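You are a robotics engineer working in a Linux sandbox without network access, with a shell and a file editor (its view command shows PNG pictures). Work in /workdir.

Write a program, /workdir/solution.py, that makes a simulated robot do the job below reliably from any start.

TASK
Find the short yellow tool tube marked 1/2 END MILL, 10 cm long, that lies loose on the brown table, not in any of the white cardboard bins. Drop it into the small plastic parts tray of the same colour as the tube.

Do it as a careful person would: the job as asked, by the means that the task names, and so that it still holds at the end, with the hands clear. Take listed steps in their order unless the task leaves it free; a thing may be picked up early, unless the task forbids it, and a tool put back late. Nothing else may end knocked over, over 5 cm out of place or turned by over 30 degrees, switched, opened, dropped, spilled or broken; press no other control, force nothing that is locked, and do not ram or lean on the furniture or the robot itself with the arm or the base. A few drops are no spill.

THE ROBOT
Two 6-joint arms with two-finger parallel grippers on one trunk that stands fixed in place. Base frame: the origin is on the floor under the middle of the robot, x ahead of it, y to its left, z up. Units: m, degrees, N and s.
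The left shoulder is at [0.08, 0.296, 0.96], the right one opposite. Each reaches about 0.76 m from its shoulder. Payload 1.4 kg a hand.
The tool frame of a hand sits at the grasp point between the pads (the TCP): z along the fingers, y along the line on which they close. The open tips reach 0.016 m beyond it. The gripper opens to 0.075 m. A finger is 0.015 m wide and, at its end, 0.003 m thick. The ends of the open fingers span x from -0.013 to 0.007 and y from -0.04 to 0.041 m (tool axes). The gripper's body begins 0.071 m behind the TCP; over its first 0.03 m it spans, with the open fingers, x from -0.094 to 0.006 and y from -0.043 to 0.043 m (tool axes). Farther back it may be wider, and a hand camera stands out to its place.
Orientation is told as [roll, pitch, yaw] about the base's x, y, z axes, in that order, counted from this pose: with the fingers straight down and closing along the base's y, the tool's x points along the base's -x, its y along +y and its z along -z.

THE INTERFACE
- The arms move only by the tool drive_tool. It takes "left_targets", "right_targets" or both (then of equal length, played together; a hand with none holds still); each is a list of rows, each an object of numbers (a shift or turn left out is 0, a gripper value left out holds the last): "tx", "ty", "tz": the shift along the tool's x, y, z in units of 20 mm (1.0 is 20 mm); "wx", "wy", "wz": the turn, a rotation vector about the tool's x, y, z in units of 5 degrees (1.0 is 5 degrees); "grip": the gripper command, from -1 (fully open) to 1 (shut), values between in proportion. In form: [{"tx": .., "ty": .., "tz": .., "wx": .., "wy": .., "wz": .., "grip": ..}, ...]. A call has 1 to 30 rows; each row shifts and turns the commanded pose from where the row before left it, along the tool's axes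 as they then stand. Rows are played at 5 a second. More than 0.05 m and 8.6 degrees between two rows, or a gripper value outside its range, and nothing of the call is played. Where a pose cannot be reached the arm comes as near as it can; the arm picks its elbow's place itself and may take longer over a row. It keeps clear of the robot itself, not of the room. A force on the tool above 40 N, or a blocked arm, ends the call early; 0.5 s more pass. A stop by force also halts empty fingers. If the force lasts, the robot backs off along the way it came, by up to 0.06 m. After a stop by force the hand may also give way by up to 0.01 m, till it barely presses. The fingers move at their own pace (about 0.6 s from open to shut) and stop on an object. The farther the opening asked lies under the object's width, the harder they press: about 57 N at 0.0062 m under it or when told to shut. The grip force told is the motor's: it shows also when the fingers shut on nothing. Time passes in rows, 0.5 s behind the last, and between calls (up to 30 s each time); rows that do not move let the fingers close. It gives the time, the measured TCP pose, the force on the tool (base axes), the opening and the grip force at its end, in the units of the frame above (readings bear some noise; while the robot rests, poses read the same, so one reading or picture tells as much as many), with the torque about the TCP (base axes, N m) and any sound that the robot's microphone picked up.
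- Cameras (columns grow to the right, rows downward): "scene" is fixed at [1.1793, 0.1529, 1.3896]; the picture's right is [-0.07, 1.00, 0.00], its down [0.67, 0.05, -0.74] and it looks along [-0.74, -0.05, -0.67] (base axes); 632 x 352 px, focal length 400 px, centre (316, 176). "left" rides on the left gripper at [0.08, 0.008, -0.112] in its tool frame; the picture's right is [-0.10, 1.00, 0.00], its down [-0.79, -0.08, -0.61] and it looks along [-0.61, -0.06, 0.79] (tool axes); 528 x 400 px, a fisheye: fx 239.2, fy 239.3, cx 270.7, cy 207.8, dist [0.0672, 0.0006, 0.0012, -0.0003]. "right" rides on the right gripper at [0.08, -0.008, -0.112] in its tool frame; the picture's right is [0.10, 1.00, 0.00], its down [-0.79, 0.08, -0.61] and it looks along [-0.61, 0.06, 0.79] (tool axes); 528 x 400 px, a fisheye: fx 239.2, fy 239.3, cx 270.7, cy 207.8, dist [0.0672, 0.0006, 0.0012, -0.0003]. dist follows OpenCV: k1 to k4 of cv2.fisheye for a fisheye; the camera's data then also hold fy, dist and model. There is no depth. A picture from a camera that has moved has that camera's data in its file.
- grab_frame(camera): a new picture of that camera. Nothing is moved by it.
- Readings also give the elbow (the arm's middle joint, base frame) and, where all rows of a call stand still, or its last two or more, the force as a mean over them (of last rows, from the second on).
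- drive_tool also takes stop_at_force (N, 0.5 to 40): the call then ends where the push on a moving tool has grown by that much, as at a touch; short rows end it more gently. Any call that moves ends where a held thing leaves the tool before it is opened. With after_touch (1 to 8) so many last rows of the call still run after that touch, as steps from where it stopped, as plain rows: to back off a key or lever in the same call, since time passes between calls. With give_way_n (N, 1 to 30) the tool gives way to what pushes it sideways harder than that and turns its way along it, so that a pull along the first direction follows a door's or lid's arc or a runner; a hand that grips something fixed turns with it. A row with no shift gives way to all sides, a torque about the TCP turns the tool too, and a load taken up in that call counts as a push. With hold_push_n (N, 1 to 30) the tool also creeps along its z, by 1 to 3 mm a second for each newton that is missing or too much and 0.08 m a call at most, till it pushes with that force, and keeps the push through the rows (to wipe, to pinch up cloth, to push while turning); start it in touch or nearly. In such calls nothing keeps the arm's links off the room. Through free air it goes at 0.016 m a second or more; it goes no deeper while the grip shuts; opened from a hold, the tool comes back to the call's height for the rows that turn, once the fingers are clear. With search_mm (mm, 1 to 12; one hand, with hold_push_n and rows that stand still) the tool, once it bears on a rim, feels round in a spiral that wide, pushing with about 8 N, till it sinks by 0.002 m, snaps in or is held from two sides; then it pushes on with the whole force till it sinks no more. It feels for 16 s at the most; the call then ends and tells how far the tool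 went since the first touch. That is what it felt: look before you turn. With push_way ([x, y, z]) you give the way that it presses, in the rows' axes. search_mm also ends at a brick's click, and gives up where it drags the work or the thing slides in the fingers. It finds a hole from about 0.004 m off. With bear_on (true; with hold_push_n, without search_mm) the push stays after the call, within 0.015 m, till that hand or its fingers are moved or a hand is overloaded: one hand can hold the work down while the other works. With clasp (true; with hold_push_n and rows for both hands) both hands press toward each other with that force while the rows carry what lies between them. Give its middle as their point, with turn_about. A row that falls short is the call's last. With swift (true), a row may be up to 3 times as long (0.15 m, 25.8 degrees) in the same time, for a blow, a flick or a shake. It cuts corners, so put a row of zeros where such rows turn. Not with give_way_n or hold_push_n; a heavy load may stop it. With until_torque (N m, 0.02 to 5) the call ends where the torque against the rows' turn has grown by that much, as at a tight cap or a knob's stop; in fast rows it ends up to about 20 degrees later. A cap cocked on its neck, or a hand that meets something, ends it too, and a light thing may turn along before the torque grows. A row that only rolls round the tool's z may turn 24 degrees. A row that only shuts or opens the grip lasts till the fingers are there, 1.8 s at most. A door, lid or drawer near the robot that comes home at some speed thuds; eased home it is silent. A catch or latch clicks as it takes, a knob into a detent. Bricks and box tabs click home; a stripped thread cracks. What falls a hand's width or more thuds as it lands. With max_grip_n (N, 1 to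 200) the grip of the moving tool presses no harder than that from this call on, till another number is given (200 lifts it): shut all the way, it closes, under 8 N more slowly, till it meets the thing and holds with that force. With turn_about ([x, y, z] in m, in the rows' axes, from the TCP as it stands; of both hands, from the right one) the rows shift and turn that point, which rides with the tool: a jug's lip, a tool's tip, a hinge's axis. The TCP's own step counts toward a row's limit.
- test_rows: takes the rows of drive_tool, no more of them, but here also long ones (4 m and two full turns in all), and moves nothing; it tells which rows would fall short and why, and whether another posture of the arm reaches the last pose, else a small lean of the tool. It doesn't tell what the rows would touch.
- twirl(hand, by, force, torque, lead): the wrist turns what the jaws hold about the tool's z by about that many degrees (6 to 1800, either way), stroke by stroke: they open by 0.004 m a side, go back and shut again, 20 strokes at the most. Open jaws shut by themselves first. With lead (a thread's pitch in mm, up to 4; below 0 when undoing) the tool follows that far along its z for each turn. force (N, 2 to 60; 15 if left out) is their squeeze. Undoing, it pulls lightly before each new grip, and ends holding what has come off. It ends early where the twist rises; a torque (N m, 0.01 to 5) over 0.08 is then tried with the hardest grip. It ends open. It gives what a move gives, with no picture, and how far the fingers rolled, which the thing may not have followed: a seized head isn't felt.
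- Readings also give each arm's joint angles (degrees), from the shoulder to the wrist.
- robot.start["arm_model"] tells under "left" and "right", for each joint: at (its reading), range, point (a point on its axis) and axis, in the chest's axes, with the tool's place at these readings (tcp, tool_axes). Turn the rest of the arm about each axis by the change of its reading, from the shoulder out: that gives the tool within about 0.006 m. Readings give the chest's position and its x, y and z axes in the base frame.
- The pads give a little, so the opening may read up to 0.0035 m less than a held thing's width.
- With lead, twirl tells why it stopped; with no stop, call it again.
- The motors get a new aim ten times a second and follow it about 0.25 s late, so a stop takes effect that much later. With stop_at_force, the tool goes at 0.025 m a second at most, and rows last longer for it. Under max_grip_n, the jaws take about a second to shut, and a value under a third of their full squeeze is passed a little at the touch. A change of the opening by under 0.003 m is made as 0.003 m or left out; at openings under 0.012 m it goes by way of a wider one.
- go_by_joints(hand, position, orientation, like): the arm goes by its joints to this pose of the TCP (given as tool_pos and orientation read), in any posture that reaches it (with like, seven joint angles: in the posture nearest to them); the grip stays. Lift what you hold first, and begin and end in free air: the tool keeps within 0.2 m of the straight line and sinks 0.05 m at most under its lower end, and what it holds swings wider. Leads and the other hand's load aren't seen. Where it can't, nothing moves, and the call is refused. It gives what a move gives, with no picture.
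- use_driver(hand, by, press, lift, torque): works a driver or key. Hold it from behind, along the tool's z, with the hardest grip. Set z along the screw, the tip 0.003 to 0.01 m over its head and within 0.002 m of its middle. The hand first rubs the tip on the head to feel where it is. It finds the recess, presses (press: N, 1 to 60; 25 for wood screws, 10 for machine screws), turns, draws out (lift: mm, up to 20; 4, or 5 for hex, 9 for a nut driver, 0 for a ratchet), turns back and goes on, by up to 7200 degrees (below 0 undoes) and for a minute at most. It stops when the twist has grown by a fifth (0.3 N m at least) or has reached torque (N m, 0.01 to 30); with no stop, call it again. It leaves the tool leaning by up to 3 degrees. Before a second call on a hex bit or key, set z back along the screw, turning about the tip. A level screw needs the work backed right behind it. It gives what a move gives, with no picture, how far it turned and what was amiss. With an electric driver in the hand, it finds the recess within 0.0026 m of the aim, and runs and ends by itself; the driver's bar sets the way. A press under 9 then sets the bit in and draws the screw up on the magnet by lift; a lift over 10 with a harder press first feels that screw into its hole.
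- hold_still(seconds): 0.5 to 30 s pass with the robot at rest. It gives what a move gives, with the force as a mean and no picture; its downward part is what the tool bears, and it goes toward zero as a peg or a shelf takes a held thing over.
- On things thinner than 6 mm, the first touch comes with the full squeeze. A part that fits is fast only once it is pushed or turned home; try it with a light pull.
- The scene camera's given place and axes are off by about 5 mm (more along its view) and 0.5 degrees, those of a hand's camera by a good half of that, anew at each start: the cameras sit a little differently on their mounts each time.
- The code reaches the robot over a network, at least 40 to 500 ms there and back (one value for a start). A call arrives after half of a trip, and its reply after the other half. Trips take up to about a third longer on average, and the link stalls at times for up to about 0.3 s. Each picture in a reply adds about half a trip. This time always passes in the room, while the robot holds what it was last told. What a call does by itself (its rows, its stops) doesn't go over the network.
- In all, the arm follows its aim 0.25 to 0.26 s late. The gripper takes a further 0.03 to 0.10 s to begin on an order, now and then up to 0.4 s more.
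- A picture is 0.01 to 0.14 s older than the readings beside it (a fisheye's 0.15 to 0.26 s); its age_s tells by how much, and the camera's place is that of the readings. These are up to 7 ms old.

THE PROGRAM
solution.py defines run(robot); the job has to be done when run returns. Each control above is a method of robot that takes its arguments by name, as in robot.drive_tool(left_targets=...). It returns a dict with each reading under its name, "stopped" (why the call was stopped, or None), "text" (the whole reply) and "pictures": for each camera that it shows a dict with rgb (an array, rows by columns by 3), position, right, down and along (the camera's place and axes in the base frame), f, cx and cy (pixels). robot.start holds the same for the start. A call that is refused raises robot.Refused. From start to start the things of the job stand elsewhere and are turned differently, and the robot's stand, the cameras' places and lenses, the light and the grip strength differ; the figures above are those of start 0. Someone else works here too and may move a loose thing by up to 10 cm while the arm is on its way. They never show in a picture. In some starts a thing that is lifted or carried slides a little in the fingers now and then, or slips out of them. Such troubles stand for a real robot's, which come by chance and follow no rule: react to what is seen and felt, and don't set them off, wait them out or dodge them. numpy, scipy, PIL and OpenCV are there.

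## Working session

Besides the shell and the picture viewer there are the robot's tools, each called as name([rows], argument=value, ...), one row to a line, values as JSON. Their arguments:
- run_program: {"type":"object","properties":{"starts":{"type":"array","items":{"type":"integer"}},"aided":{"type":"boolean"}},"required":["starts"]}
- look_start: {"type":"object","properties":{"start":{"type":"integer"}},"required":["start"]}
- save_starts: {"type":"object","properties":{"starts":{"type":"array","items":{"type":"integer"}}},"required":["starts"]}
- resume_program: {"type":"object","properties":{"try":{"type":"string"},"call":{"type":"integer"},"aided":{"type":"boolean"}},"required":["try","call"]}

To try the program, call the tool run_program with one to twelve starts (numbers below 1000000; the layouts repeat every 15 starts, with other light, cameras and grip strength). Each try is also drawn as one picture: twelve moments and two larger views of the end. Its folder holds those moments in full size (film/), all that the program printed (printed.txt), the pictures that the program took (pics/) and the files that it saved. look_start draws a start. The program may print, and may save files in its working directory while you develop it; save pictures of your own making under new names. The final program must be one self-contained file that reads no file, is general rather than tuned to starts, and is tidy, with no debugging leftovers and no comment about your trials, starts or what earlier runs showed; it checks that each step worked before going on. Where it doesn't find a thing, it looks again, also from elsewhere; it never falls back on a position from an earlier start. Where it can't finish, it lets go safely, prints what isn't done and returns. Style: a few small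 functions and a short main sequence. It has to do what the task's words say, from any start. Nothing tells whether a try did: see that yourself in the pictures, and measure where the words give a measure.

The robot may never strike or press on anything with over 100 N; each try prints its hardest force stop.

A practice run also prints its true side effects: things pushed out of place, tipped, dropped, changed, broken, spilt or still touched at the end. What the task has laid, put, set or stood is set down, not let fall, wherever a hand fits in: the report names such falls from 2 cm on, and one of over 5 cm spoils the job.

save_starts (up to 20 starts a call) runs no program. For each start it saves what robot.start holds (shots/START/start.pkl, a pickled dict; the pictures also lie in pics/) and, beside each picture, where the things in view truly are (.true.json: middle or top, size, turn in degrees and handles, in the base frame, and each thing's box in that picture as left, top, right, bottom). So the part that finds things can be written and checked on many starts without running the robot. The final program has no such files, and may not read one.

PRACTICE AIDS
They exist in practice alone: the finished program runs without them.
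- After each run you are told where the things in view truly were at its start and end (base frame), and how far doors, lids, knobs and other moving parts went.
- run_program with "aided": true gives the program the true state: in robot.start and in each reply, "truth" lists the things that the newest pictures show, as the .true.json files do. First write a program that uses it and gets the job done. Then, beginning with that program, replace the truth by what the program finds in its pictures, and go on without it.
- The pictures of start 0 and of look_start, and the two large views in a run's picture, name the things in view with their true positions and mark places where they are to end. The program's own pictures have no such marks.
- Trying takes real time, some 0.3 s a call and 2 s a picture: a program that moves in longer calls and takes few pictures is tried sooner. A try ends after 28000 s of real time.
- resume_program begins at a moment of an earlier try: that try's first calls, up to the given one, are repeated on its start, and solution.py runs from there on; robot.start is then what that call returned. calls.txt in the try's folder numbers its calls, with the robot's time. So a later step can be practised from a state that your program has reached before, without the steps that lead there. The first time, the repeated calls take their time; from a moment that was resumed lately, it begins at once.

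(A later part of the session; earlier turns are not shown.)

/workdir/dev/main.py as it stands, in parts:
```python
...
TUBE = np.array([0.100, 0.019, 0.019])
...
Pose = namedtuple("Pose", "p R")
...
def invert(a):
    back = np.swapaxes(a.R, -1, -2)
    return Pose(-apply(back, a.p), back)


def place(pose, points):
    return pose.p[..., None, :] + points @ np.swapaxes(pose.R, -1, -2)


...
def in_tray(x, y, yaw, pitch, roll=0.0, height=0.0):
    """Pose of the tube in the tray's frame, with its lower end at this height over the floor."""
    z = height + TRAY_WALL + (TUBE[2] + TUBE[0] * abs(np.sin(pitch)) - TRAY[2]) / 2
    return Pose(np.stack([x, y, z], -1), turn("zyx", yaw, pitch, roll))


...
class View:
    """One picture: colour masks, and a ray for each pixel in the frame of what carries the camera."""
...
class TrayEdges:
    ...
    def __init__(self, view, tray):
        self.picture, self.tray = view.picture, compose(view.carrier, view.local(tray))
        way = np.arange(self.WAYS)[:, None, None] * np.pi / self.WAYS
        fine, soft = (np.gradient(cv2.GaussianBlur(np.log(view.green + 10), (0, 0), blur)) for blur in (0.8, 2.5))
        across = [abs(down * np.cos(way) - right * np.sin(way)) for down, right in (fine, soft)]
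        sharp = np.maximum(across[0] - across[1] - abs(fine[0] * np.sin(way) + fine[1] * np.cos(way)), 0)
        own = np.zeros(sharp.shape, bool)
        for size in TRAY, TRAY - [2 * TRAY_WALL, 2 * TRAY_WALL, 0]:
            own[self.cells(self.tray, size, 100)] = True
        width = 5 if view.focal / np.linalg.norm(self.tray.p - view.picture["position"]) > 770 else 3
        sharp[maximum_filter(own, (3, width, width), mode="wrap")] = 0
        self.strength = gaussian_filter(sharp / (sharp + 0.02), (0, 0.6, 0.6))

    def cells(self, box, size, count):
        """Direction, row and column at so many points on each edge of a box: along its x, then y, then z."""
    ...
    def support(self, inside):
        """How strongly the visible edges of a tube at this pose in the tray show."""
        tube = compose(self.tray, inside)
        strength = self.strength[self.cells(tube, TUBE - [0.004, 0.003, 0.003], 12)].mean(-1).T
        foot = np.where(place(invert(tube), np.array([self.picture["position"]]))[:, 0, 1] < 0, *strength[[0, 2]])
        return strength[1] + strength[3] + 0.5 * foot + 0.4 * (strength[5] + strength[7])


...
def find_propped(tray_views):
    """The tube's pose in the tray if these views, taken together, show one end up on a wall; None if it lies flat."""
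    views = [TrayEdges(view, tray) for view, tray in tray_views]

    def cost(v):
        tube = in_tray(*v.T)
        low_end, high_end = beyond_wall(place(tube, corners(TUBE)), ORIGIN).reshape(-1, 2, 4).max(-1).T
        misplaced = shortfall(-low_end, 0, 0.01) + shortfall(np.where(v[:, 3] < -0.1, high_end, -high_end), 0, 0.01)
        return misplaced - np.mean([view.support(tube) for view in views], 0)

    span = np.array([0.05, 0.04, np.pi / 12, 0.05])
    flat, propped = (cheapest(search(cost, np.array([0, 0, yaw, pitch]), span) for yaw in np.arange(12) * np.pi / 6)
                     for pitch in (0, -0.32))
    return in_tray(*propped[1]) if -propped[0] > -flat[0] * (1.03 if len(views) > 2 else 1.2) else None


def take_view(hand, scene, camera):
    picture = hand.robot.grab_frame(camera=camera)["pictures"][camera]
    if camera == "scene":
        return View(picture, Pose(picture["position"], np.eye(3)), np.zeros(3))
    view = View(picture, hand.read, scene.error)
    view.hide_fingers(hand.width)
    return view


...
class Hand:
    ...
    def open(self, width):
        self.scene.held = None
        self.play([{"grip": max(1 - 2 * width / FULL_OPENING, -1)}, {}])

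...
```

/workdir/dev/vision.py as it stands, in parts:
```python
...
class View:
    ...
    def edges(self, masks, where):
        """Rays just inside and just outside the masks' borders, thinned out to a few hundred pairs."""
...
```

```bash
cd /workdir && python3 - <<'EOF'
s=open('dev/main.py').read()
def rep(a,b):
    global s
    assert s.count(a)==1,(s.count(a),a)
    s=s.replace(a,b)
rep('''        width = 5 if view.focal / np.linalg.norm(self.tray.p - view.picture["position"]) > 770 else 3
''','''        width = 5 if np.linalg.norm(self.tray.p - self.picture["position"]) < 0.31 else 3
''')
rep('''        strength = self.strength[self.cells(tube, TUBE - [0.004, 0.003, 0.003], 12)].mean(-1).T
        foot = np.where(place(invert(tube), np.array([self.picture["position"]]))[:, 0, 1] < 0, *strength[[0, 2]])
        return strength[1] + strength[3] + 0.5 * foot + 0.4 * (strength[5] + strength[7])
''','''        edges = self.strength[self.cells(tube, TUBE - [0.004, 0.003, 0.003], 12)].mean(-1).T
        right_foot, right_top, left_foot, left_top, _, back_top, _, front_top = edges[:8]
        from_left = ((self.picture["position"] - tube.p) * tube.R[..., 1]).sum(-1) > 0
        return left_top + right_top + 0.5 * np.where(from_left, left_foot, right_foot) + 0.4 * (back_top + front_top)
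''')
rep('''    return in_tray(*propped[1]) if -propped[0] > -flat[0] * (1.03 if len(views) > 2 else 1.2) else None
''','''    lead = 1.03 if len(views) > 2 else 1.2  # fewer views tell heights less surely
    return in_tray(*propped[1]) if propped[0] < lead * flat[0] else None
''')
rep('''View(picture, Pose(picture["position"], np.eye(3)), np.zeros(3))''','''View(picture, Pose(picture["position"], np.eye(3)), np.zeros(3))''')
open('dev/main.py','w').write(s)
EOF
cp dev/main.py solution.py; awk 'length>120{print FILENAME": "FNR}' solution.py; python3 -m pyflakes solution.py 2>&1 | head; export OMP_NUM_THREADS=1 OPENBLAS_NUM_THREADS=1; timeout 400 python3 dev/testprop.py 7 | tail -6; sed -n '/^def look/,/^# Moving/p;/^def survey/,/^def has_moved/p;/^def run/,$p' solution.py
```

```text
python3.13: No module named pyflakes
018_start306 26 0.766 3 1.29 [ 1.  1. -0. -0.]
018_start309 15 0.767 3 1.55 [ 2. -1. -1. -1.]
018_start309 22 0.766 3 1.44 [ 3.  0. -0. -2.]
018_start311 7 0.768 3 1.89 [-2.  0.  1.  2.]
018_start311 28 0.756 3 0.75 None
flat [0.51  0.67  0.836 0.85  0.89 ] 77 time 3.151425888011982
def look(hand, scene, camera="left", error_span=ERROR_SPAN):
    """Bring the scene up to date from a new picture; gives the things that it showed, by name."""
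    view, found = take_view(hand, scene, camera), {}
    span = error_span if camera == "left" else error_span / 5
    yellow = view.yellow
    if scene.held:
        found["held"] = find_held(view, scene)
        view.free &= ~view.covered(found["held"] or scene.held, TUBE + [0.03, 0.008, 0.016])
    elif scene.tube:
        yellow = yellow & ~view.covered(view.local(scene.tube), TUBE + 0.01)
    found["tray"] = find_tray(view, yellow, scene.bins, scene.tray, span)
    if found["tray"]:
        scene.tray = found["tray"]
        scene.tray_views.append((view, scene.tray))
    scene.bins = find_bins(view, scene.bins)
    found["blue_tray"] = find_tray(view, view.blue, scene.bins, scene.blue_tray, span / 50)
    if scene.propped:
        found["tube"] = found["tray"] and compose(scene.tray, scene.propped)
    elif (scene.tray if camera == "left" else found["tray"]) and scene.bins and not scene.held:
        found["content"] = found["tray"] and floor_is_covered(view, scene.tray)
        found["tube"] = find_tube(view, scene, [0.006, 0.006, 0.006 if found["tray"] else 0.014])
    if camera == "left":
        scene.error = view.error
    found = {name: thing for name, thing in found.items() if thing}
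    vars(scene).update(found)
    return found


# Moving.
def survey(hand, scene):
    """Look round till the tube shows; gives where it is: "outside", on the tray's "rim", in the "tray" or None."""
    for spot in 2 * VIEWPOINTS:
        scene.tray_views, scene.propped = [], None
        with setbacks_reported():
            if shows_from(spot, "tube", hand, scene):
                return "outside"
            if scene.tray and scene.bins:
                hand.move(view_into_tray(scene))
                found = look(hand, scene)
                hand.rise(HIGH)
                if "tube" in found:
                    return "outside"
                if "content" in found:
                    scene.propped = find_propped(scene.tray_views)
                    scene.tube = scene.propped and compose(scene.tray, scene.propped)
                    return "rim" if scene.propped else "tray"
    return None


def has_moved(before, after):
def run(robot):
    scene = Scene()
    hand = Hand(robot, scene)
    park_right_hand(robot)
    where, attempts_left = survey(hand, scene), dict(ATTEMPTS)
    while attempts_left.get(where):
        attempts_left[where] -= 1
        with setbacks_reported():
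            pick(hand, scene)
            deliver(hand, scene)
        withdraw(hand, scene)
        where = survey(hand, scene)
    print({"tray": "Done: the tube lies in the yellow tray.",
           "rim": "Not done: the tube is in the yellow tray, but with one end propped on its wall.",
           "outside": "Not done: the tube still lies outside the yellow tray.",
           None: "Not done: the tube or the yellow tray is nowhere to be seen."}[where])
```

run_program(starts=[600,601,602,603,604,605,606,607,608,609])

```text
start 600: the program ran to its end; ended at 63 s after 33 calls; force stops 0; side effects: none; picture: runs/021_start600/film.png
truly, at the start (base frame, m): tool tube middle [0.513, 0.188, 0.749], turned -18.0 degrees; parts tray middle [0.762, 0.06, 0.755], turned 150.0 degrees; tool tube middle [0.533, 0.427, 0.753], turned -177.0 degrees; tool tube middle [0.62, 0.32, 0.756], turned 3.0 degrees; drill bit middle [0.596, 0.362, 0.748], turned -176.0 degrees; lot bin middle [0.591, 0.403, 0.838], turned -90.0 degrees; drill bit middle [0.62, 0.463, 0.747], turned -176.0 degrees; tool tube middle [0.527, 0.565, 0.759], turned -4.0 degrees
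truly, at the end (base frame, m): tool tube middle [0.763, 0.056, 0.752], turned -26.0 degrees; parts tray middle [0.762, 0.06, 0.755], turned 150.0 degrees; flange nut middle [0.89, 0.09, 0.751], turned -50.0 degrees; tool tube middle [0.62, 0.32, 0.756], turned 3.0 degrees; flange nut middle [0.89, 0.13, 0.751], turned -70.0 degrees; flange nut middle [0.89, 0.17, 0.751], turned -90.0 degrees; parts tray middle [0.91, 0.13, 0.755], turned -90.0 degrees; flange nut middle [0.93, 0.09, 0.751], turned 10.0 degrees; flange nut middle [0.93, 0.13, 0.751], turned -10.0 degrees; drill bit middle [0.596, 0.362, 0.748], turned -176.0 degrees; flange nut middle [0.93, 0.17, 0.751], turned -30.0 degrees; lot bin middle [0.591, 0.403, 0.838], turned -90.0 degrees; small carton middle [0.887, 0.348, 0.76], turned 38.0 degrees; tool tube middle [0.533, 0.427, 0.753], turned -177.0 degrees; drill bit middle [0.62, 0.463, 0.747], turned -176.0 degrees; tool tube middle [0.623, 0.496, 0.756], turned 0.0 degrees
truly, parts that move: horizontal mill emergency stop slides from 0 (shut) to 8 (open) mm: 0 at the start, 0 to 0 on the way, 0 at the end
Done: the tube lies in the yellow tray.

start 601: the program ran to its end; ended at 64 s after 33 calls; force stops 0; side effects: none; picture: runs/021_start601/film.png
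truly, at the start (base frame, m): tool tube middle [0.628, 0.175, 0.749], turned -12.0 degrees; parts tray middle [0.574, -0.045, 0.755], turned -116.0 degrees; tool tube middle [0.533, 0.377, 0.753], turned -177.0 degrees; drill bit middle [0.596, 0.312, 0.748], turned -176.0 degrees; tool tube middle [0.62, 0.27, 0.756], turned 3.0 degrees; lot bin middle [0.591, 0.353, 0.838], turned -90.0 degrees; drill bit middle [0.62, 0.413, 0.747], turned -176.0 degrees; tool tube middle [0.527, 0.515, 0.759], turned -4.0 degrees; tool tube middle [0.623, 0.446, 0.756], turned 0.0 degrees
truly, at the end (base frame, m): tool tube middle [0.569, -0.049, 0.752], turned -109.0 degrees; parts tray middle [0.574, -0.045, 0.755], turned -116.0 degrees; tool tube middle [0.62, 0.27, 0.756], turned 3.0 degrees; flange nut middle [0.846, -0.01, 0.751], turned -50.0 degrees; flange nut middle [0.846, 0.03, 0.751], turned -70.0 degrees; flange nut middle [0.846, 0.07, 0.751], turned -90.0 degrees; parts tray middle [0.866, 0.03, 0.755], turned -90.0 degrees; drill bit middle [0.596, 0.312, 0.748], turned -176.0 degrees; flange nut middle [0.886, -0.01, 0.751], turned 10.0 degrees; flange nut middle [0.886, 0.03, 0.751], turned -10.0 degrees; flange nut middle [0.886, 0.07, 0.751], turned -30.0 degrees; lot bin middle [0.591, 0.353, 0.838], turned -90.0 degrees; tool tube middle [0.533, 0.377, 0.753], turned -177.0 degrees
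Done: the tube lies in the yellow tray.

start 602: the program ran to its end; ended at 60 s after 33 calls; force stops 0; side effects: none; picture: runs/021_start602/film.png
truly, at the start (base frame, m): tool tube middle [0.715, 0.161, 0.749], turned -20.0 degrees; parts tray middle [0.593, -0.061, 0.755], turned -151.0 degrees; tool tube middle [0.533, 0.377, 0.753], turned -177.0 degrees; drill bit middle [0.596, 0.312, 0.748], turned -176.0 degrees; tool tube middle [0.62, 0.27, 0.756], turned 3.0 degrees; lot bin middle [0.591, 0.353, 0.838], turned -90.0 degrees
truly, at the end (base frame, m): tool tube middle [0.581, -0.065, 0.752], turned 14.0 degrees; parts tray middle [0.593, -0.061, 0.755], turned -151.0 degrees; flange nut middle [0.849, -0.01, 0.751], turned -50.0 degrees; tool tube middle [0.62, 0.27, 0.756], turned 3.0 degrees; flange nut middle [0.849, 0.03, 0.751], turned -70.0 degrees; flange nut middle [0.849, 0.07, 0.751], turned -90.0 degrees; parts tray middle [0.869, 0.03, 0.755], turned -90.0 degrees; flange nut middle [0.889, -0.01, 0.751], turned 10.0 degrees; drill bit middle [0.596, 0.312, 0.748], turned -176.0 degrees; flange nut middle [0.889, 0.03, 0.751], turned -10.0 degrees; flange nut middle [0.889, 0.07, 0.751], turned -30.0 degrees; lot bin middle [0.591, 0.353, 0.838], turned -90.0 degrees; tool tube middle [0.533, 0.377, 0.753], turned -177.0 degrees
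truly, parts that move: horizontal mill emergency stop slides from 0 (shut) to 8 (open) mm: 0 at the start, 0 to 0 on the way, 0 at the end
Done: the tube lies in the yellow tray.

start 603: the program ran to its end; ended at 53 s after 34 calls; force stops 0; side effects: none; picture: runs/021_start603/film.png
truly, at the start (base frame, m): tool tube middle [0.536, 0.11, 0.749], turned -45.0 degrees; parts tray middle [0.653, -0.106, 0.755], turned -3.0 degrees; tool tube middle [0.533, 0.377, 0.753], turned -177.0 degrees; tool tube middle [0.62, 0.27, 0.756], turned 3.0 degrees; drill bit middle [0.596, 0.312, 0.748], turned -176.0 degrees; lot bin middle [0.591, 0.353, 0.838], turned -90.0 degrees
truly, at the end (base frame, m): tool tube middle [0.645, -0.098, 0.752], turned -12.0 degrees; parts tray middle [0.653, -0.106, 0.755], turned -3.0 degrees; flange nut middle [0.834, -0.01, 0.751], turned -50.0 degrees; flange nut middle [0.834, 0.03, 0.751], turned -70.0 degrees; flange nut middle [0.834, 0.07, 0.751], turned -90.0 degrees; parts tray middle [0.854, 0.03, 0.755], turned -90.0 degrees; flange nut middle [0.874, -0.01, 0.751], turned 10.0 degrees; flange nut middle [0.874, 0.03, 0.751], turned -10.0 degrees; flange nut middle [0.874, 0.07, 0.751], turned -30.0 degrees; tool tube middle [0.62, 0.27, 0.756], turned 3.0 degrees; drill bit middle [0.596, 0.312, 0.748], turned -176.0 degrees; lot bin middle [0.591, 0.353, 0.838], turned -90.0 degrees
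truly, parts that move: horizontal mill emergency stop slides from 0 (shut) to 8 (open) mm: 0 at the start, 0 to 0 on the way, 0 at the end
Done: the tube lies in the yellow tray.

start 604: the program ran to its end; ended at 59 s after 32 calls; force stops 0; side effects: none; picture: runs/021_start604/film.png
truly, at the start (base frame, m): tool tube middle [0.426, 0.128, 0.749], turned 25.0 degrees; parts tray middle [0.467, -0.04, 0.755], turned 98.0 degrees; tool tube middle [0.57, 0.32, 0.756], turned 3.0 degrees; tool tube middle [0.483, 0.427, 0.753], turned -177.0 degrees; lot bin middle [0.541, 0.403, 0.838], turned -90.0 degrees; drill bit middle [0.57, 0.463, 0.747], turned -176.0 degrees; tool tube middle [0.573, 0.496, 0.756], turned 0.0 degrees; tool tube middle [0.477, 0.565, 0.759], turned -4.0 degrees; flange nut middle [0.699, 0.12, 0.751], turned -90.0 degrees; flange nut middle [0.699, 0.08, 0.751], turned -70.0 degrees
truly, at the end (base frame, m): tool tube middle [0.466, -0.039, 0.752], turned -82.0 degrees; parts tray middle [0.467, -0.04, 0.755], turned 98.0 degrees; flange nut middle [0.699, 0.04, 0.751], turned -50.0 degrees; flange nut middle [0.699, 0.08, 0.751], turned -70.0 degrees; flange nut middle [0.699, 0.12, 0.751], turned -90.0 degrees; parts tray middle [0.719, 0.08, 0.755], turned -90.0 degrees; flange nut middle [0.739, 0.04, 0.751], turned 10.0 degrees; flange nut middle [0.739, 0.08, 0.751], turned -10.0 degrees; flange nut middle [0.739, 0.12, 0.751], turned -30.0 degrees
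Done: the tube lies in the yellow tray.

start 605: the program ran to its end; ended at 59 s after 36 calls; force stops 0; side effects: none; picture: runs/021_start605/film.png
truly, at the start (base frame, m): tool tube middle [0.549, 0.152, 0.749], turned -111.0 degrees; parts tray middle [0.581, -0.083, 0.755], turned -57.0 degrees; tool tube middle [0.533, 0.377, 0.753], turned -177.0 degrees; drill bit middle [0.596, 0.312, 0.748], turned -176.0 degrees; tool tube middle [0.62, 0.27, 0.756], turned 3.0 degrees; lot bin middle [0.591, 0.353, 0.838], turned -90.0 degrees; drill bit middle [0.62, 0.413, 0.747], turned -176.0 degrees; tool tube middle [0.527, 0.515, 0.759], turned -4.0 degrees; tool tube middle [0.623, 0.446, 0.756], turned 0.0 degrees
truly, at the end (base frame, m): tool tube middle [0.578, -0.082, 0.752], turned 116.0 degrees; parts tray middle [0.581, -0.083, 0.755], turned -57.0 degrees; flange nut middle [0.823, -0.01, 0.751], turned -50.0 degrees; flange nut middle [0.823, 0.03, 0.751], turned -70.0 degrees; flange nut middle [0.823, 0.07, 0.751], turned -90.0 degrees; parts tray middle [0.843, 0.03, 0.755], turned -90.0 degrees; flange nut middle [0.863, -0.01, 0.751], turned 10.0 degrees; flange nut middle [0.863, 0.03, 0.751], turned -10.0 degrees; flange nut middle [0.863, 0.07, 0.751], turned -30.0 degrees; drill bit middle [0.596, 0.312, 0.748], turned -176.0 degrees; lot bin middle [0.591, 0.353, 0.838], turned -90.0 degrees; tool tube middle [0.533, 0.377, 0.753], turned -177.0 degrees
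Done: the tube lies in the yellow tray.

start 606: the program ran to its end; ended at 54 s after 35 calls; force stops 0; side effects: none; picture: runs/021_start606/film.png
truly, at the start (base frame, m): tool tube middle [0.568, 0.105, 0.749], turned 131.0 degrees; parts tray middle [0.558, -0.071, 0.755], turned -9.0 degrees; tool tube middle [0.533, 0.377, 0.753], turned -177.0 degrees; drill bit middle [0.596, 0.312, 0.748], turned -176.0 degrees; tool tube middle [0.62, 0.27, 0.756], turned 3.0 degrees; lot bin middle [0.591, 0.353, 0.838], turned -90.0 degrees; drill bit middle [0.62, 0.413, 0.747], turned -176.0 degrees; tool tube middle [0.527, 0.515, 0.759], turned -4.0 degrees; tool tube middle [0.623, 0.446, 0.756], turned 0.0 degrees
truly, at the end (base frame, m): tool tube middle [0.558, -0.065, 0.752], turned 171.0 degrees; parts tray middle [0.558, -0.071, 0.755], turned -9.0 degrees; flange nut middle [0.796, -0.01, 0.751], turned -50.0 degrees; flange nut middle [0.796, 0.03, 0.751], turned -70.0 degrees; flange nut middle [0.796, 0.07, 0.751], turned -90.0 degrees; parts tray middle [0.816, 0.03, 0.755], turned -90.0 degrees; tool tube middle [0.62, 0.27, 0.756], turned 3.0 degrees; flange nut middle [0.836, -0.01, 0.751], turned 10.0 degrees; flange nut middle [0.836, 0.03, 0.751], turned -10.0 degrees; flange nut middle [0.836, 0.07, 0.751], turned -30.0 degrees; drill bit middle [0.596, 0.312, 0.748], turned -176.0 degrees; lot bin middle [0.591, 0.353, 0.838], turned -90.0 degrees; tool tube middle [0.533, 0.377, 0.753], turned -177.0 degrees
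truly, parts that move: horizontal mill emergency stop slides from 0 (shut) to 8 (open) mm: 0 at the start, 0 to 0 on the way, 0 at the end
Done: the tube lies in the yellow tray.

start 607: the program ran to its end; ended at 92 s after 53 calls; force stops 0; side effects: none; picture: runs/021_start607/film.png
truly, at the start (base frame, m): tool tube middle [0.509, 0.094, 0.749], turned 79.0 degrees; parts tray middle [0.488, -0.073, 0.755], turned -105.0 degrees; tool tube middle [0.533, 0.377, 0.753], turned -177.0 degrees; lot bin middle [0.591, 0.353, 0.838], turned -90.0 degrees
truly, at the end (base frame, m): tool tube middle [0.488, -0.077, 0.752], turned -114.0 degrees; parts tray middle [0.488, -0.073, 0.755], turned -105.0 degrees; flange nut middle [0.718, -0.01, 0.751], turned -50.0 degrees; flange nut middle [0.718, 0.03, 0.751], turned -70.0 degrees; flange nut middle [0.718, 0.07, 0.751], turned -90.0 degrees; parts tray middle [0.738, 0.03, 0.755], turned -90.0 degrees; flange nut middle [0.758, -0.01, 0.751], turned 10.0 degrees; flange nut middle [0.758, 0.03, 0.751], turned -10.0 degrees; flange nut middle [0.758, 0.07, 0.751], turned -30.0 degrees; lot bin middle [0.591, 0.353, 0.838], turned -90.0 degrees; tool tube middle [0.533, 0.377, 0.753], turned -177.0 degrees
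Setback: stopped in row 8 (left hand): the held thing left the tool; the commanded pose is now the measured one.
Done: the tube lies in the yellow tray.

start 608: the program ran to its end; ended at 69 s after 37 calls; force stops 0; side effects: none; picture: runs/021_start608/film.png
truly, at the start (base frame, m): tool tube middle [0.525, 0.149, 0.749], turned -63.0 degrees; parts tray middle [0.708, -0.006, 0.755], turned -66.0 degrees; tool tube middle [0.577, 0.565, 0.759], turned -4.0 degrees; tool tube middle [0.583, 0.427, 0.753], turned -177.0 degrees; end mill middle [0.553, 0.644, 0.75], turned -1.0 degrees; tool tube middle [0.554, 0.683, 0.756], turned -168.0 degrees
truly, at the end (base frame, m): tool tube middle [0.719, -0.016, 0.752], turned -48.0 degrees; parts tray middle [0.708, -0.006, 0.755], turned -66.0 degrees; flange nut middle [0.834, 0.04, 0.751], turned -50.0 degrees; flange nut middle [0.834, 0.08, 0.751], turned -70.0 degrees; flange nut middle [0.834, 0.12, 0.751], turned -90.0 degrees; parts tray middle [0.854, 0.08, 0.755], turned -90.0 degrees; flange nut middle [0.874, 0.04, 0.751], turned 10.0 degrees; flange nut middle [0.874, 0.08, 0.751], turned -10.0 degrees; flange nut middle [0.874, 0.12, 0.751], turned -30.0 degrees; tool tube middle [0.67, 0.32, 0.756], turned 3.0 degrees; drill bit middle [0.646, 0.362, 0.748], turned -176.0 degrees; lot bin middle [0.641, 0.403, 0.838], turned -90.0 degrees; tool tube middle [0.583, 0.427, 0.753], turned -177.0 degrees
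truly, parts that move: horizontal mill emergency stop slides from 0 (shut) to 8 (open) mm: 0 at the start, 0 to 0 on the way, 0 at the end
Done: the tube lies in the yellow tray.

start 609: the program ran to its end; ended at 103 s after 56 calls; force stops 0; side effects: none; picture: runs/021_start609/film.png
truly, at the start (base frame, m): tool tube middle [0.494, 0.155, 0.749], turned -91.0 degrees; parts tray middle [0.596, 0.006, 0.755], turned -63.0 degrees; tool tube middle [0.533, 0.377, 0.753], turned -177.0 degrees; drill bit middle [0.596, 0.312, 0.748], turned -176.0 degrees; tool tube middle [0.62, 0.27, 0.756], turned 3.0 degrees; lot bin middle [0.591, 0.353, 0.838], turned -90.0 degrees; tool tube middle [0.527, 0.515, 0.759], turned -4.0 degrees; drill bit middle [0.62, 0.413, 0.747], turned -176.0 degrees
truly, at the end (base frame, m): tool tube middle [0.592, 0.004, 0.752], turned 108.0 degrees; parts tray middle [0.596, 0.006, 0.755], turned -63.0 degrees; tool tube middle [0.62, 0.27, 0.756], turned 3.0 degrees; flange nut middle [0.799, 0.03, 0.751], turned -70.0 degrees; flange nut middle [0.799, -0.01, 0.751], turned -50.0 degrees; flange nut middle [0.799, 0.07, 0.751], turned -90.0 degrees; parts tray middle [0.819, 0.03, 0.755], turned -90.0 degrees; drill bit middle [0.596, 0.312, 0.748], turned -176.0 degrees; flange nut middle [0.839, 0.03, 0.751], turned -10.0 degrees; flange nut middle [0.839, -0.01, 0.751], turned 10.0 degrees; flange nut middle [0.839, 0.07, 0.751], turned -30.0 degrees; lot bin middle [0.591, 0.353, 0.838], turned -90.0 degrees; tool tube middle [0.533, 0.377, 0.753], turned -177.0 degrees; drill bit middle [0.62, 0.413, 0.747], turned -176.0 degrees
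Setback: stopped in row 6 (left hand): the held thing left the tool; the commanded pose is now the measured one.
Done: the tube lies in the yellow tray.
```

run_program(starts=[610,611,612,613,614,7500,7503,7510,7512,7514])

```text
start 610: the program ran to its end; ended at 82 s after 49 calls; force stops 0; side effects: none; picture: runs/022_start610/film.png
truly, at the start (base frame, m): tool tube middle [0.666, 0.172, 0.749], turned 16.0 degrees; parts tray middle [0.698, -0.032, 0.755], turned 94.0 degrees; tool tube middle [0.57, 0.32, 0.756], turned 3.0 degrees; drill bit middle [0.545, 0.363, 0.748], turned -176.0 degrees; tool tube middle [0.483, 0.427, 0.753], turned -177.0 degrees; lot bin middle [0.541, 0.404, 0.838], turned -90.0 degrees; drill bit middle [0.57, 0.463, 0.747], turned -176.0 degrees; tool tube middle [0.573, 0.496, 0.756], turned 0.0 degrees
truly, at the end (base frame, m): tool tube middle [0.696, -0.032, 0.752], turned -68.0 degrees; parts tray middle [0.698, -0.032, 0.755], turned 94.0 degrees; flange nut middle [0.84, -0.002, 0.751], turned -50.0 degrees; flange nut middle [0.84, 0.038, 0.751], turned -70.0 degrees; flange nut middle [0.84, 0.078, 0.751], turned -90.0 degrees; parts tray middle [0.86, 0.038, 0.755], turned -90.0 degrees; flange nut middle [0.88, -0.002, 0.751], turned 10.0 degrees; flange nut middle [0.88, 0.038, 0.751], turned -10.0 degrees; flange nut middle [0.88, 0.078, 0.751], turned -30.0 degrees; tool tube middle [0.57, 0.32, 0.756], turned 3.0 degrees; drill bit middle [0.545, 0.363, 0.748], turned -176.0 degrees; lot bin middle [0.541, 0.404, 0.838], turned -90.0 degrees; small carton middle [0.837, 0.348, 0.76], turned 38.0 degrees
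Setback: stopped in row 8 (left hand): the held thing left the tool; the commanded pose is now the measured one.
Done: the tube lies in the yellow tray.

start 611: the program ran to its end; ended at 49 s after 30 calls; force stops 0; side effects: none; picture: runs/022_start611/film.png
truly, at the start (base frame, m): tool tube middle [0.528, 0.16, 0.749], turned -168.0 degrees; parts tray middle [0.573, -0.038, 0.755], turned -41.0 degrees; tool tube middle [0.583, 0.377, 0.753], turned -177.0 degrees; drill bit middle [0.646, 0.312, 0.748], turned -176.0 degrees; tool tube middle [0.67, 0.27, 0.756], turned 3.0 degrees; lot bin middle [0.641, 0.353, 0.838], turned -90.0 degrees; tool tube middle [0.577, 0.515, 0.759], turned -4.0 degrees; drill bit middle [0.67, 0.413, 0.747], turned -176.0 degrees
truly, at the end (base frame, m): tool tube middle [0.577, -0.037, 0.752], turned 142.0 degrees; parts tray middle [0.573, -0.038, 0.755], turned -41.0 degrees; tool tube middle [0.67, 0.27, 0.756], turned 3.0 degrees; flange nut middle [0.853, -0.01, 0.751], turned -50.0 degrees; flange nut middle [0.853, 0.03, 0.751], turned -70.0 degrees; flange nut middle [0.853, 0.07, 0.751], turned -90.0 degrees; drill bit middle [0.646, 0.312, 0.748], turned -176.0 degrees; parts tray middle [0.873, 0.03, 0.755], turned -90.0 degrees; flange nut middle [0.893, -0.01, 0.751], turned 10.0 degrees; flange nut middle [0.893, 0.03, 0.751], turned -10.0 degrees; flange nut middle [0.893, 0.07, 0.751], turned -30.0 degrees; lot bin middle [0.641, 0.353, 0.838], turned -90.0 degrees; tool tube middle [0.583, 0.377, 0.753], turned -177.0 degrees
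Done: the tube lies in the yellow tray.

start 612: the program ran to its end; ended at 63 s after 32 calls; force stops 0; side effects: none; picture: runs/022_start612/film.png
truly, at the start (base frame, m): tool tube middle [0.62, 0.056, 0.749], turned -162.0 degrees; parts tray middle [0.655, -0.095, 0.755], turned 9.0 degrees
truly, at the end (base frame, m): tool tube middle [0.653, -0.084, 0.752], turned 176.0 degrees; parts tray middle [0.655, -0.095, 0.755], turned 9.0 degrees; flange nut middle [0.811, -0.01, 0.751], turned -50.0 degrees; flange nut middle [0.811, 0.03, 0.751], turned -70.0 degrees; flange nut middle [0.811, 0.07, 0.751], turned -90.0 degrees; parts tray middle [0.831, 0.03, 0.755], turned -90.0 degrees; flange nut middle [0.851, -0.01, 0.751], turned 10.0 degrees; flange nut middle [0.851, 0.03, 0.751], turned -10.0 degrees; flange nut middle [0.851, 0.07, 0.751], turned -30.0 degrees; tool tube middle [0.62, 0.27, 0.756], turned 3.0 degrees; drill bit middle [0.596, 0.312, 0.748], turned -176.0 degrees; lot bin middle [0.591, 0.353, 0.838], turned -90.0 degrees; tool tube middle [0.533, 0.377, 0.753], turned -177.0 degrees
Done: the tube lies in the yellow tray.

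start 613: the program ran to its end; ended at 61 s after 31 calls; force stops 0; side effects: none; picture: runs/022_start613/film.png
truly, at the start (base frame, m): tool tube middle [0.447, 0.107, 0.749], turned -105.0 degrees; parts tray middle [0.507, -0.047, 0.755], turned -68.0 degrees; tool tube middle [0.57, 0.27, 0.756], turned 3.0 degrees; drill bit middle [0.545, 0.313, 0.748], turned -176.0 degrees; tool tube middle [0.483, 0.377, 0.753], turned -177.0 degrees; lot bin middle [0.541, 0.354, 0.838], turned -90.0 degrees; drill bit middle [0.57, 0.413, 0.747], turned -176.0 degrees; flange nut middle [0.703, 0.07, 0.751], turned -90.0 degrees
truly, at the end (base frame, m): tool tube middle [0.504, -0.047, 0.752], turned 111.0 degrees; parts tray middle [0.507, -0.047, 0.755], turned -68.0 degrees; flange nut middle [0.703, -0.01, 0.751], turned -50.0 degrees; flange nut middle [0.703, 0.03, 0.751], turned -70.0 degrees; flange nut middle [0.703, 0.07, 0.751], turned -90.0 degrees; parts tray middle [0.723, 0.03, 0.755], turned -90.0 degrees; flange nut middle [0.743, -0.01, 0.751], turned 10.0 degrees; flange nut middle [0.743, 0.03, 0.751], turned -10.0 degrees; flange nut middle [0.743, 0.07, 0.751], turned -30.0 degrees; tool tube middle [0.57, 0.27, 0.756], turned 3.0 degrees; drill bit middle [0.545, 0.313, 0.748], turned -176.0 degrees; lot bin middle [0.541, 0.354, 0.838], turned -90.0 degrees; tool tube middle [0.483, 0.377, 0.753], turned -177.0 degrees
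Done: the tube lies in the yellow tray.

start 614: the program ran to its end; ended at 236 s after 137 calls; force stops 0; side effects: none; picture: runs/022_start614/film.png
truly, at the start (base frame, m): tool tube middle [0.54, 0.091, 0.749], turned -119.0 degrees; parts tray middle [0.634, -0.071, 0.755], turned -161.0 degrees; tool tube middle [0.577, 0.515, 0.759], turned -4.0 degrees; end mill middle [0.553, 0.594, 0.75], turned -1.0 degrees; tool tube middle [0.581, 0.563, 0.753], turned 7.0 degrees; tool tube middle [0.583, 0.377, 0.753], turned -177.0 degrees; tool tube middle [0.554, 0.633, 0.756], turned -168.0 degrees; tool tube middle [0.572, 0.687, 0.759], turned 8.0 degrees
truly, at the end (base frame, m): tool tube middle [0.623, -0.087, 0.752], turned -161.0 degrees; parts tray middle [0.629, -0.087, 0.755], turned -166.0 degrees; flange nut middle [0.762, -0.01, 0.751], turned -50.0 degrees; flange nut middle [0.762, 0.03, 0.751], turned -70.0 degrees; flange nut middle [0.762, 0.07, 0.751], turned -90.0 degrees; parts tray middle [0.782, 0.03, 0.755], turned -90.0 degrees; flange nut middle [0.802, -0.01, 0.751], turned 10.0 degrees; flange nut middle [0.802, 0.03, 0.751], turned -10.0 degrees; flange nut middle [0.802, 0.07, 0.751], turned -30.0 degrees; tool tube middle [0.67, 0.27, 0.756], turned 3.0 degrees; drill bit middle [0.646, 0.312, 0.748], turned -176.0 degrees; lot bin middle [0.641, 0.353, 0.838], turned -90.0 degrees; tool tube middle [0.583, 0.377, 0.753], turned -177.0 degrees
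Setback: stopped in row 12 (left hand): the held thing left the tool; the commanded pose is now the measured one.
Setback: the fingers didn't get down to the tube.
Setback: the fingers didn't get down to the tube.
Setback: the fingers hold more than the tube.
Setback: the fingers didn't get down to the tube.
Setback: the fingers didn't get down to the tube.
Done: the tube lies in the yellow tray.

start 7500: the program ran to its end; ended at 65 s after 31 calls; force stops 0; side effects: none; picture: runs/022_start7500/film.png
truly, at the start (base frame, m): tool tube middle [0.513, 0.188, 0.749], turned -18.0 degrees; parts tray middle [0.762, 0.06, 0.755], turned 150.0 degrees; tool tube middle [0.527, 0.565, 0.759], turned -4.0 degrees; tool tube middle [0.533, 0.427, 0.753], turned -177.0 degrees; end mill middle [0.503, 0.644, 0.75], turned -1.0 degrees; tool tube middle [0.531, 0.613, 0.753], turned 7.0 degrees; tool tube middle [0.504, 0.683, 0.756], turned -168.0 degrees; tool tube middle [0.522, 0.737, 0.759], turned 8.0 degrees
truly, at the end (base frame, m): tool tube middle [0.753, 0.056, 0.752], turned -26.0 degrees; parts tray middle [0.762, 0.06, 0.755], turned 150.0 degrees; flange nut middle [0.89, 0.09, 0.751], turned -50.0 degrees; flange nut middle [0.89, 0.13, 0.751], turned -70.0 degrees; tool tube middle [0.62, 0.32, 0.756], turned 3.0 degrees; flange nut middle [0.89, 0.17, 0.751], turned -90.0 degrees; parts tray middle [0.91, 0.13, 0.755], turned -90.0 degrees; flange nut middle [0.93, 0.09, 0.751], turned 10.0 degrees; flange nut middle [0.93, 0.13, 0.751], turned -10.0 degrees; flange nut middle [0.93, 0.17, 0.751], turned -30.0 degrees; drill bit middle [0.596, 0.362, 0.748], turned -176.0 degrees; lot bin middle [0.591, 0.403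, 0.838], turned -90.0 degrees; small carton middle [0.887, 0.348, 0.76], turned 38.0 degrees; tool tube middle [0.533, 0.427, 0.753], turned -177.0 degrees; drill bit middle [0.62, 0.463, 0.747], turned -176.0 degrees; tool tube middle [0.623, 0.496, 0.756], turned 0.0 degrees
truly, parts that move: horizontal mill emergency stop slides from 0 (shut) to 8 (open) mm: 0 at the start, 0 to 0 on the way, 0 at the end
Done: the tube lies in the yellow tray.

start 7503: the program ran to its end; ended at 56 s after 31 calls; force stops 0; side effects: none; picture: runs/022_start7503/film.png
truly, at the start (base frame, m): tool tube middle [0.536, 0.11, 0.749], turned -45.0 degrees; parts tray middle [0.653, -0.106, 0.755], turned -3.0 degrees; tool tube middle [0.533, 0.377, 0.753], turned -177.0 degrees; tool tube middle [0.62, 0.27, 0.756], turned 3.0 degrees; drill bit middle [0.596, 0.312, 0.748], turned -176.0 degrees; lot bin middle [0.591, 0.353, 0.838], turned -90.0 degrees
truly, at the end (base frame, m): tool tube middle [0.652, -0.101, 0.752], turned -13.0 degrees; parts tray middle [0.653, -0.106, 0.755], turned -3.0 degrees; flange nut middle [0.834, -0.01, 0.751], turned -50.0 degrees; flange nut middle [0.834, 0.03, 0.751], turned -70.0 degrees; flange nut middle [0.834, 0.07, 0.751], turned -90.0 degrees; parts tray middle [0.854, 0.03, 0.755], turned -90.0 degrees; flange nut middle [0.874, -0.01, 0.751], turned 10.0 degrees; flange nut middle [0.874, 0.03, 0.751], turned -10.0 degrees; tool tube middle [0.62, 0.27, 0.756], turned 3.0 degrees; flange nut middle [0.874, 0.07, 0.751], turned -30.0 degrees; drill bit middle [0.596, 0.312, 0.748], turned -176.0 degrees; lot bin middle [0.591, 0.353, 0.838], turned -90.0 degrees; tool tube middle [0.533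, 0.377, 0.753], turned -177.0 degrees
Done: the tube lies in the yellow tray.

start 7510: the program ran to its end; ended at 73 s after 41 calls; force stops 0; side effects: none; picture: runs/022_start7510/film.png
truly, at the start (base frame, m): tool tube middle [0.666, 0.172, 0.749], turned 16.0 degrees; parts tray middle [0.698, -0.032, 0.755], turned 94.0 degrees; tool tube middle [0.57, 0.32, 0.756], turned 3.0 degrees; drill bit middle [0.546, 0.362, 0.748], turned -176.0 degrees; tool tube middle [0.483, 0.427, 0.753], turned -177.0 degrees; lot bin middle [0.541, 0.403, 0.838], turned -90.0 degrees; drill bit middle [0.57, 0.463, 0.747], turned -176.0 degrees; tool tube middle [0.573, 0.496, 0.756], turned 0.0 degrees; tool tube middle [0.477, 0.565, 0.759], turned -4.0 degrees
truly, at the end (base frame, m): tool tube middle [0.688, -0.034, 0.752], turned -66.0 degrees; parts tray middle [0.698, -0.032, 0.755], turned 94.0 degrees; flange nut middle [0.84, 0.038, 0.751], turned -70.0 degrees; flange nut middle [0.84, -0.002, 0.751], turned -50.0 degrees; flange nut middle [0.84, 0.078, 0.751], turned -90.0 degrees; parts tray middle [0.86, 0.038, 0.755], turned -90.0 degrees; flange nut middle [0.88, 0.038, 0.751], turned -10.0 degrees; flange nut middle [0.88, -0.002, 0.751], turned 10.0 degrees; flange nut middle [0.88, 0.078, 0.751], turned -30.0 degrees; tool tube middle [0.57, 0.32, 0.756], turned 3.0 degrees; drill bit middle [0.546, 0.362, 0.748], turned -176.0 degrees; lot bin middle [0.541, 0.403, 0.838], turned -90.0 degrees; small carton middle [0.837, 0.348, 0.76], turned 38.0 degrees
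Done: the tube lies in the yellow tray.

start 7512: the program ran to its end; ended at 65 s after 34 calls; force stops 0; side effects: none; picture: runs/022_start7512/film.png
truly, at the start (base frame, m): tool tube middle [0.62, 0.056, 0.749], turned -162.0 degrees; parts tray middle [0.655, -0.095, 0.755], turned 9.0 degrees; tool tube middle [0.62, 0.27, 0.756], turned 3.0 degrees; tool tube middle [0.533, 0.377, 0.753], turned -177.0 degrees; drill bit middle [0.596, 0.312, 0.748], turned -176.0 degrees; lot bin middle [0.591, 0.353, 0.838], turned -90.0 degrees
truly, at the end (base frame, m): tool tube middle [0.664, -0.1, 0.752], turned -177.0 degrees; parts tray middle [0.655, -0.095, 0.755], turned 9.0 degrees; flange nut middle [0.811, -0.01, 0.751], turned -50.0 degrees; flange nut middle [0.811, 0.03, 0.751], turned -70.0 degrees; flange nut middle [0.811, 0.07, 0.751], turned -90.0 degrees; parts tray middle [0.831, 0.03, 0.755], turned -90.0 degrees; flange nut middle [0.851, -0.01, 0.751], turned 10.0 degrees; flange nut middle [0.851, 0.03, 0.751], turned -10.0 degrees; flange nut middle [0.851, 0.07, 0.751], turned -30.0 degrees; tool tube middle [0.62, 0.27, 0.756], turned 3.0 degrees; drill bit middle [0.596, 0.312, 0.748], turned -176.0 degrees; lot bin middle [0.591, 0.353, 0.838], turned -90.0 degrees; tool tube middle [0.533, 0.377, 0.753], turned -177.0 degrees
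Done: the tube lies in the yellow tray.

start 7514: the program ran to its end; ended at 58 s after 34 calls; force stops 0; side effects: none; picture: runs/022_start7514/film.png
truly, at the start (base frame, m): tool tube middle [0.54, 0.091, 0.749], turned -119.0 degrees; parts tray middle [0.634, -0.071, 0.755], turned -161.0 degrees; tool tube middle [0.583, 0.377, 0.753], turned -177.0 degrees
truly, at the end (base frame, m): tool tube middle [0.638, -0.062, 0.752], turned -165.0 degrees; parts tray middle [0.634, -0.071, 0.755], turned -161.0 degrees; flange nut middle [0.762, -0.01, 0.751], turned -50.0 degrees; flange nut middle [0.762, 0.03, 0.751], turned -70.0 degrees; flange nut middle [0.762, 0.07, 0.751], turned -90.0 degrees; parts tray middle [0.782, 0.03, 0.755], turned -90.0 degrees; flange nut middle [0.802, -0.01, 0.751], turned 10.0 degrees; flange nut middle [0.802, 0.03, 0.751], turned -10.0 degrees; flange nut middle [0.802, 0.07, 0.751], turned -30.0 degrees; lot bin middle [0.641, 0.353, 0.838], turned -90.0 degrees; tool tube middle [0.583, 0.377, 0.753], turned -177.0 degrees
Done: the tube lies in the yellow tray.
```

View /workdir/runs/022_start614/film.png

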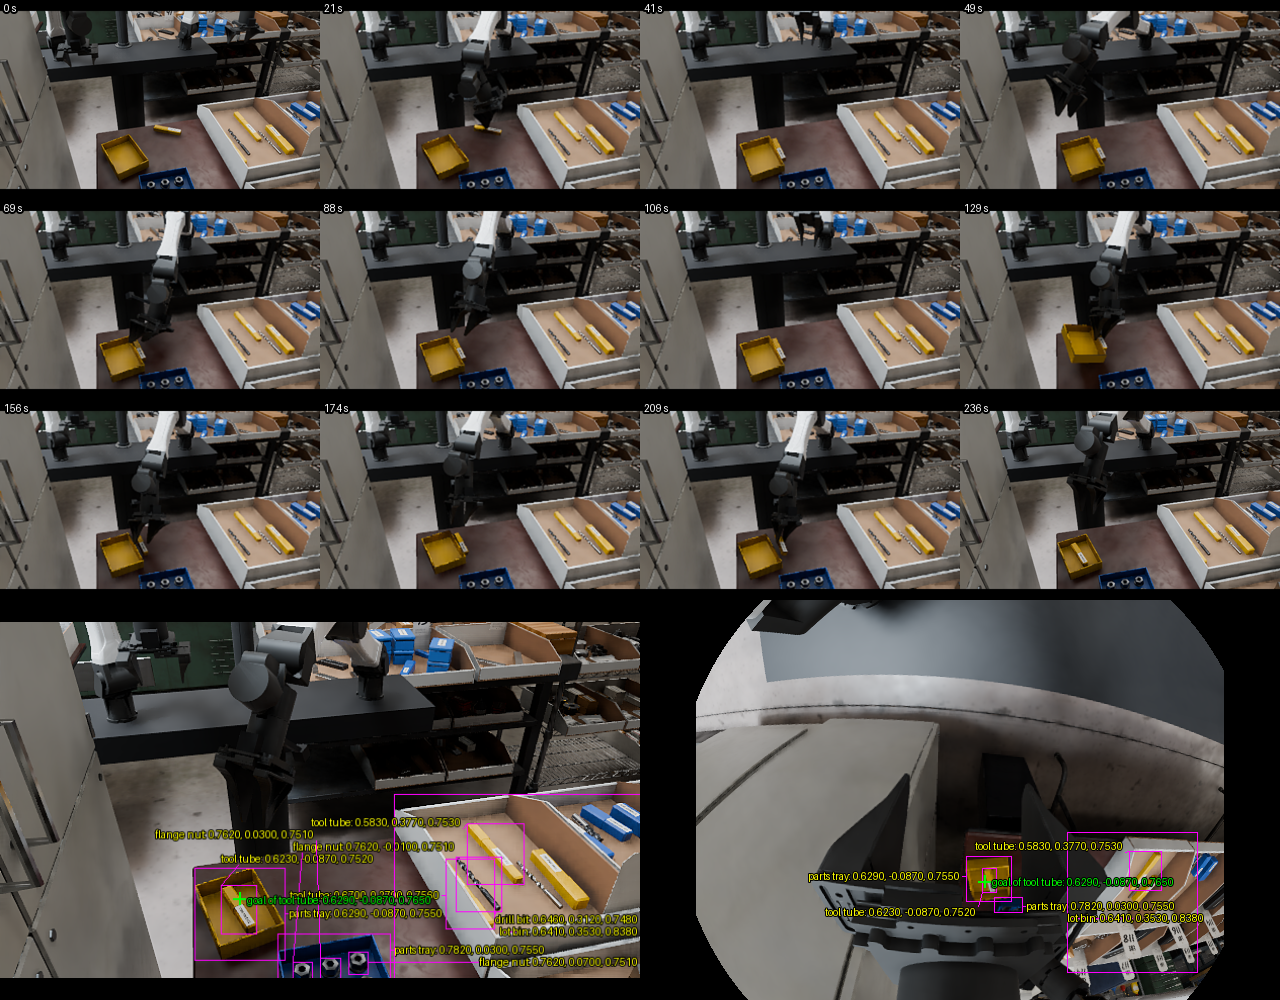

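```bash
cd /workdir && cmp dev/main.py solution.py && cmp solution.py runs/022_start614/solution.py && echo "same as tested" && ls runs/022_start614/pics | grep png | tr '\n' ' '
```

```text
same as tested
000_left.png 000_right.png 000_scene.png 004_left.png 008_left.png 011_left.png 014_left.png 021_left.png 029_left.png 030_scene.png 034_left.png 039_left.png 043_left.png 045_left.png 054_left.png 058_left.png 062_left.png 064_left.png 073_left.png 077_left.png 080_left.png 082_left.png 097_left.png 101_left.png 103_left.png 105_left.png 114_left.png 117_left.png 120_left.png 123_left.png 132_left.png 136_left.png 138_left.png 140_left.png 147_left.png 150_left.png 152_left.png 162_left.png 163_scene.png 165_left.png 
```

```bash
cd /workdir && cmp solution.py dev/main.py && echo same && python3 -c "import ast;ast.parse(open('solution.py').read());print('parses')" && wc -l solution.py && grep -nE "open\(|pickle|truth|imwrite|imread|np\.load|json" solution.py; echo "grep rc $?"; tail -n 45 solution.py
```

```text
same
parses
851 solution.py
703:    def open(self, width):
772:        hand.open(opening)
819:    hand.open(RELEASE_OPENING)
832:        hand.open(max(hand.width, RELEASE_OPENING))
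grep rc 0
    hand.rise(HOVER)
    if hand.width > TUBE[1] + 0.0015:
        raise Setback("the fingers hold more than the tube")
    look(hand, scene, error_span=ERROR_SPAN / 3)


def deliver(hand, scene):
    """Carry the tube to the tray and let it go just over the floor."""
    release = close_in("tray", plan_drop, drop_option, DROP_SPAN, hand, scene)[0]
    hand.settle(raised(release, NEAR))
    if hand.settle(release, tries=2) > 0.02:
        raise Setback("the tube didn't get down into the tray")
    hand.open(RELEASE_OPENING)


def withdraw(hand, scene):
    """Set the tube back where it lay if it is still held, and lift the empty hand clear."""
    with setbacks_reported():
        if hand.holds_tube:
            tubes = [Pose(scene.tube.p, scene.tube.R @ turn("z", yaw)) for yaw in (0, np.pi)]
            spot = min((compose(tube, invert(scene.held)) for tube in tubes),
                       key=lambda tool: pose_cost(tool, RELEASE_OPENING, scene))
            go_over(spot, None, hand, scene)
            hand.settle(raised(spot, 0.004), tries=1)
    with setbacks_reported():
        hand.open(max(hand.width, RELEASE_OPENING))
        hand.rise(HIGH)


def run(robot):
    scene = Scene()
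    hand = Hand(robot, scene)
    park_right_hand(robot)
    where, attempts_left = survey(hand, scene), dict(ATTEMPTS)
    while attempts_left.get(where):
        attempts_left[where] -= 1
        with setbacks_reported():
            pick(hand, scene)
            deliver(hand, scene)
        withdraw(hand, scene)
        where = survey(hand, scene)
    print({"tray": "Done: the tube lies in the yellow tray.",
           "rim": "Not done: the tube is in the yellow tray, but with one end propped on its wall.",
           "outside": "Not done: the tube still lies outside the yellow tray.",
           None: "Not done: the tube or the yellow tray is nowhere to be seen."}[where])
```

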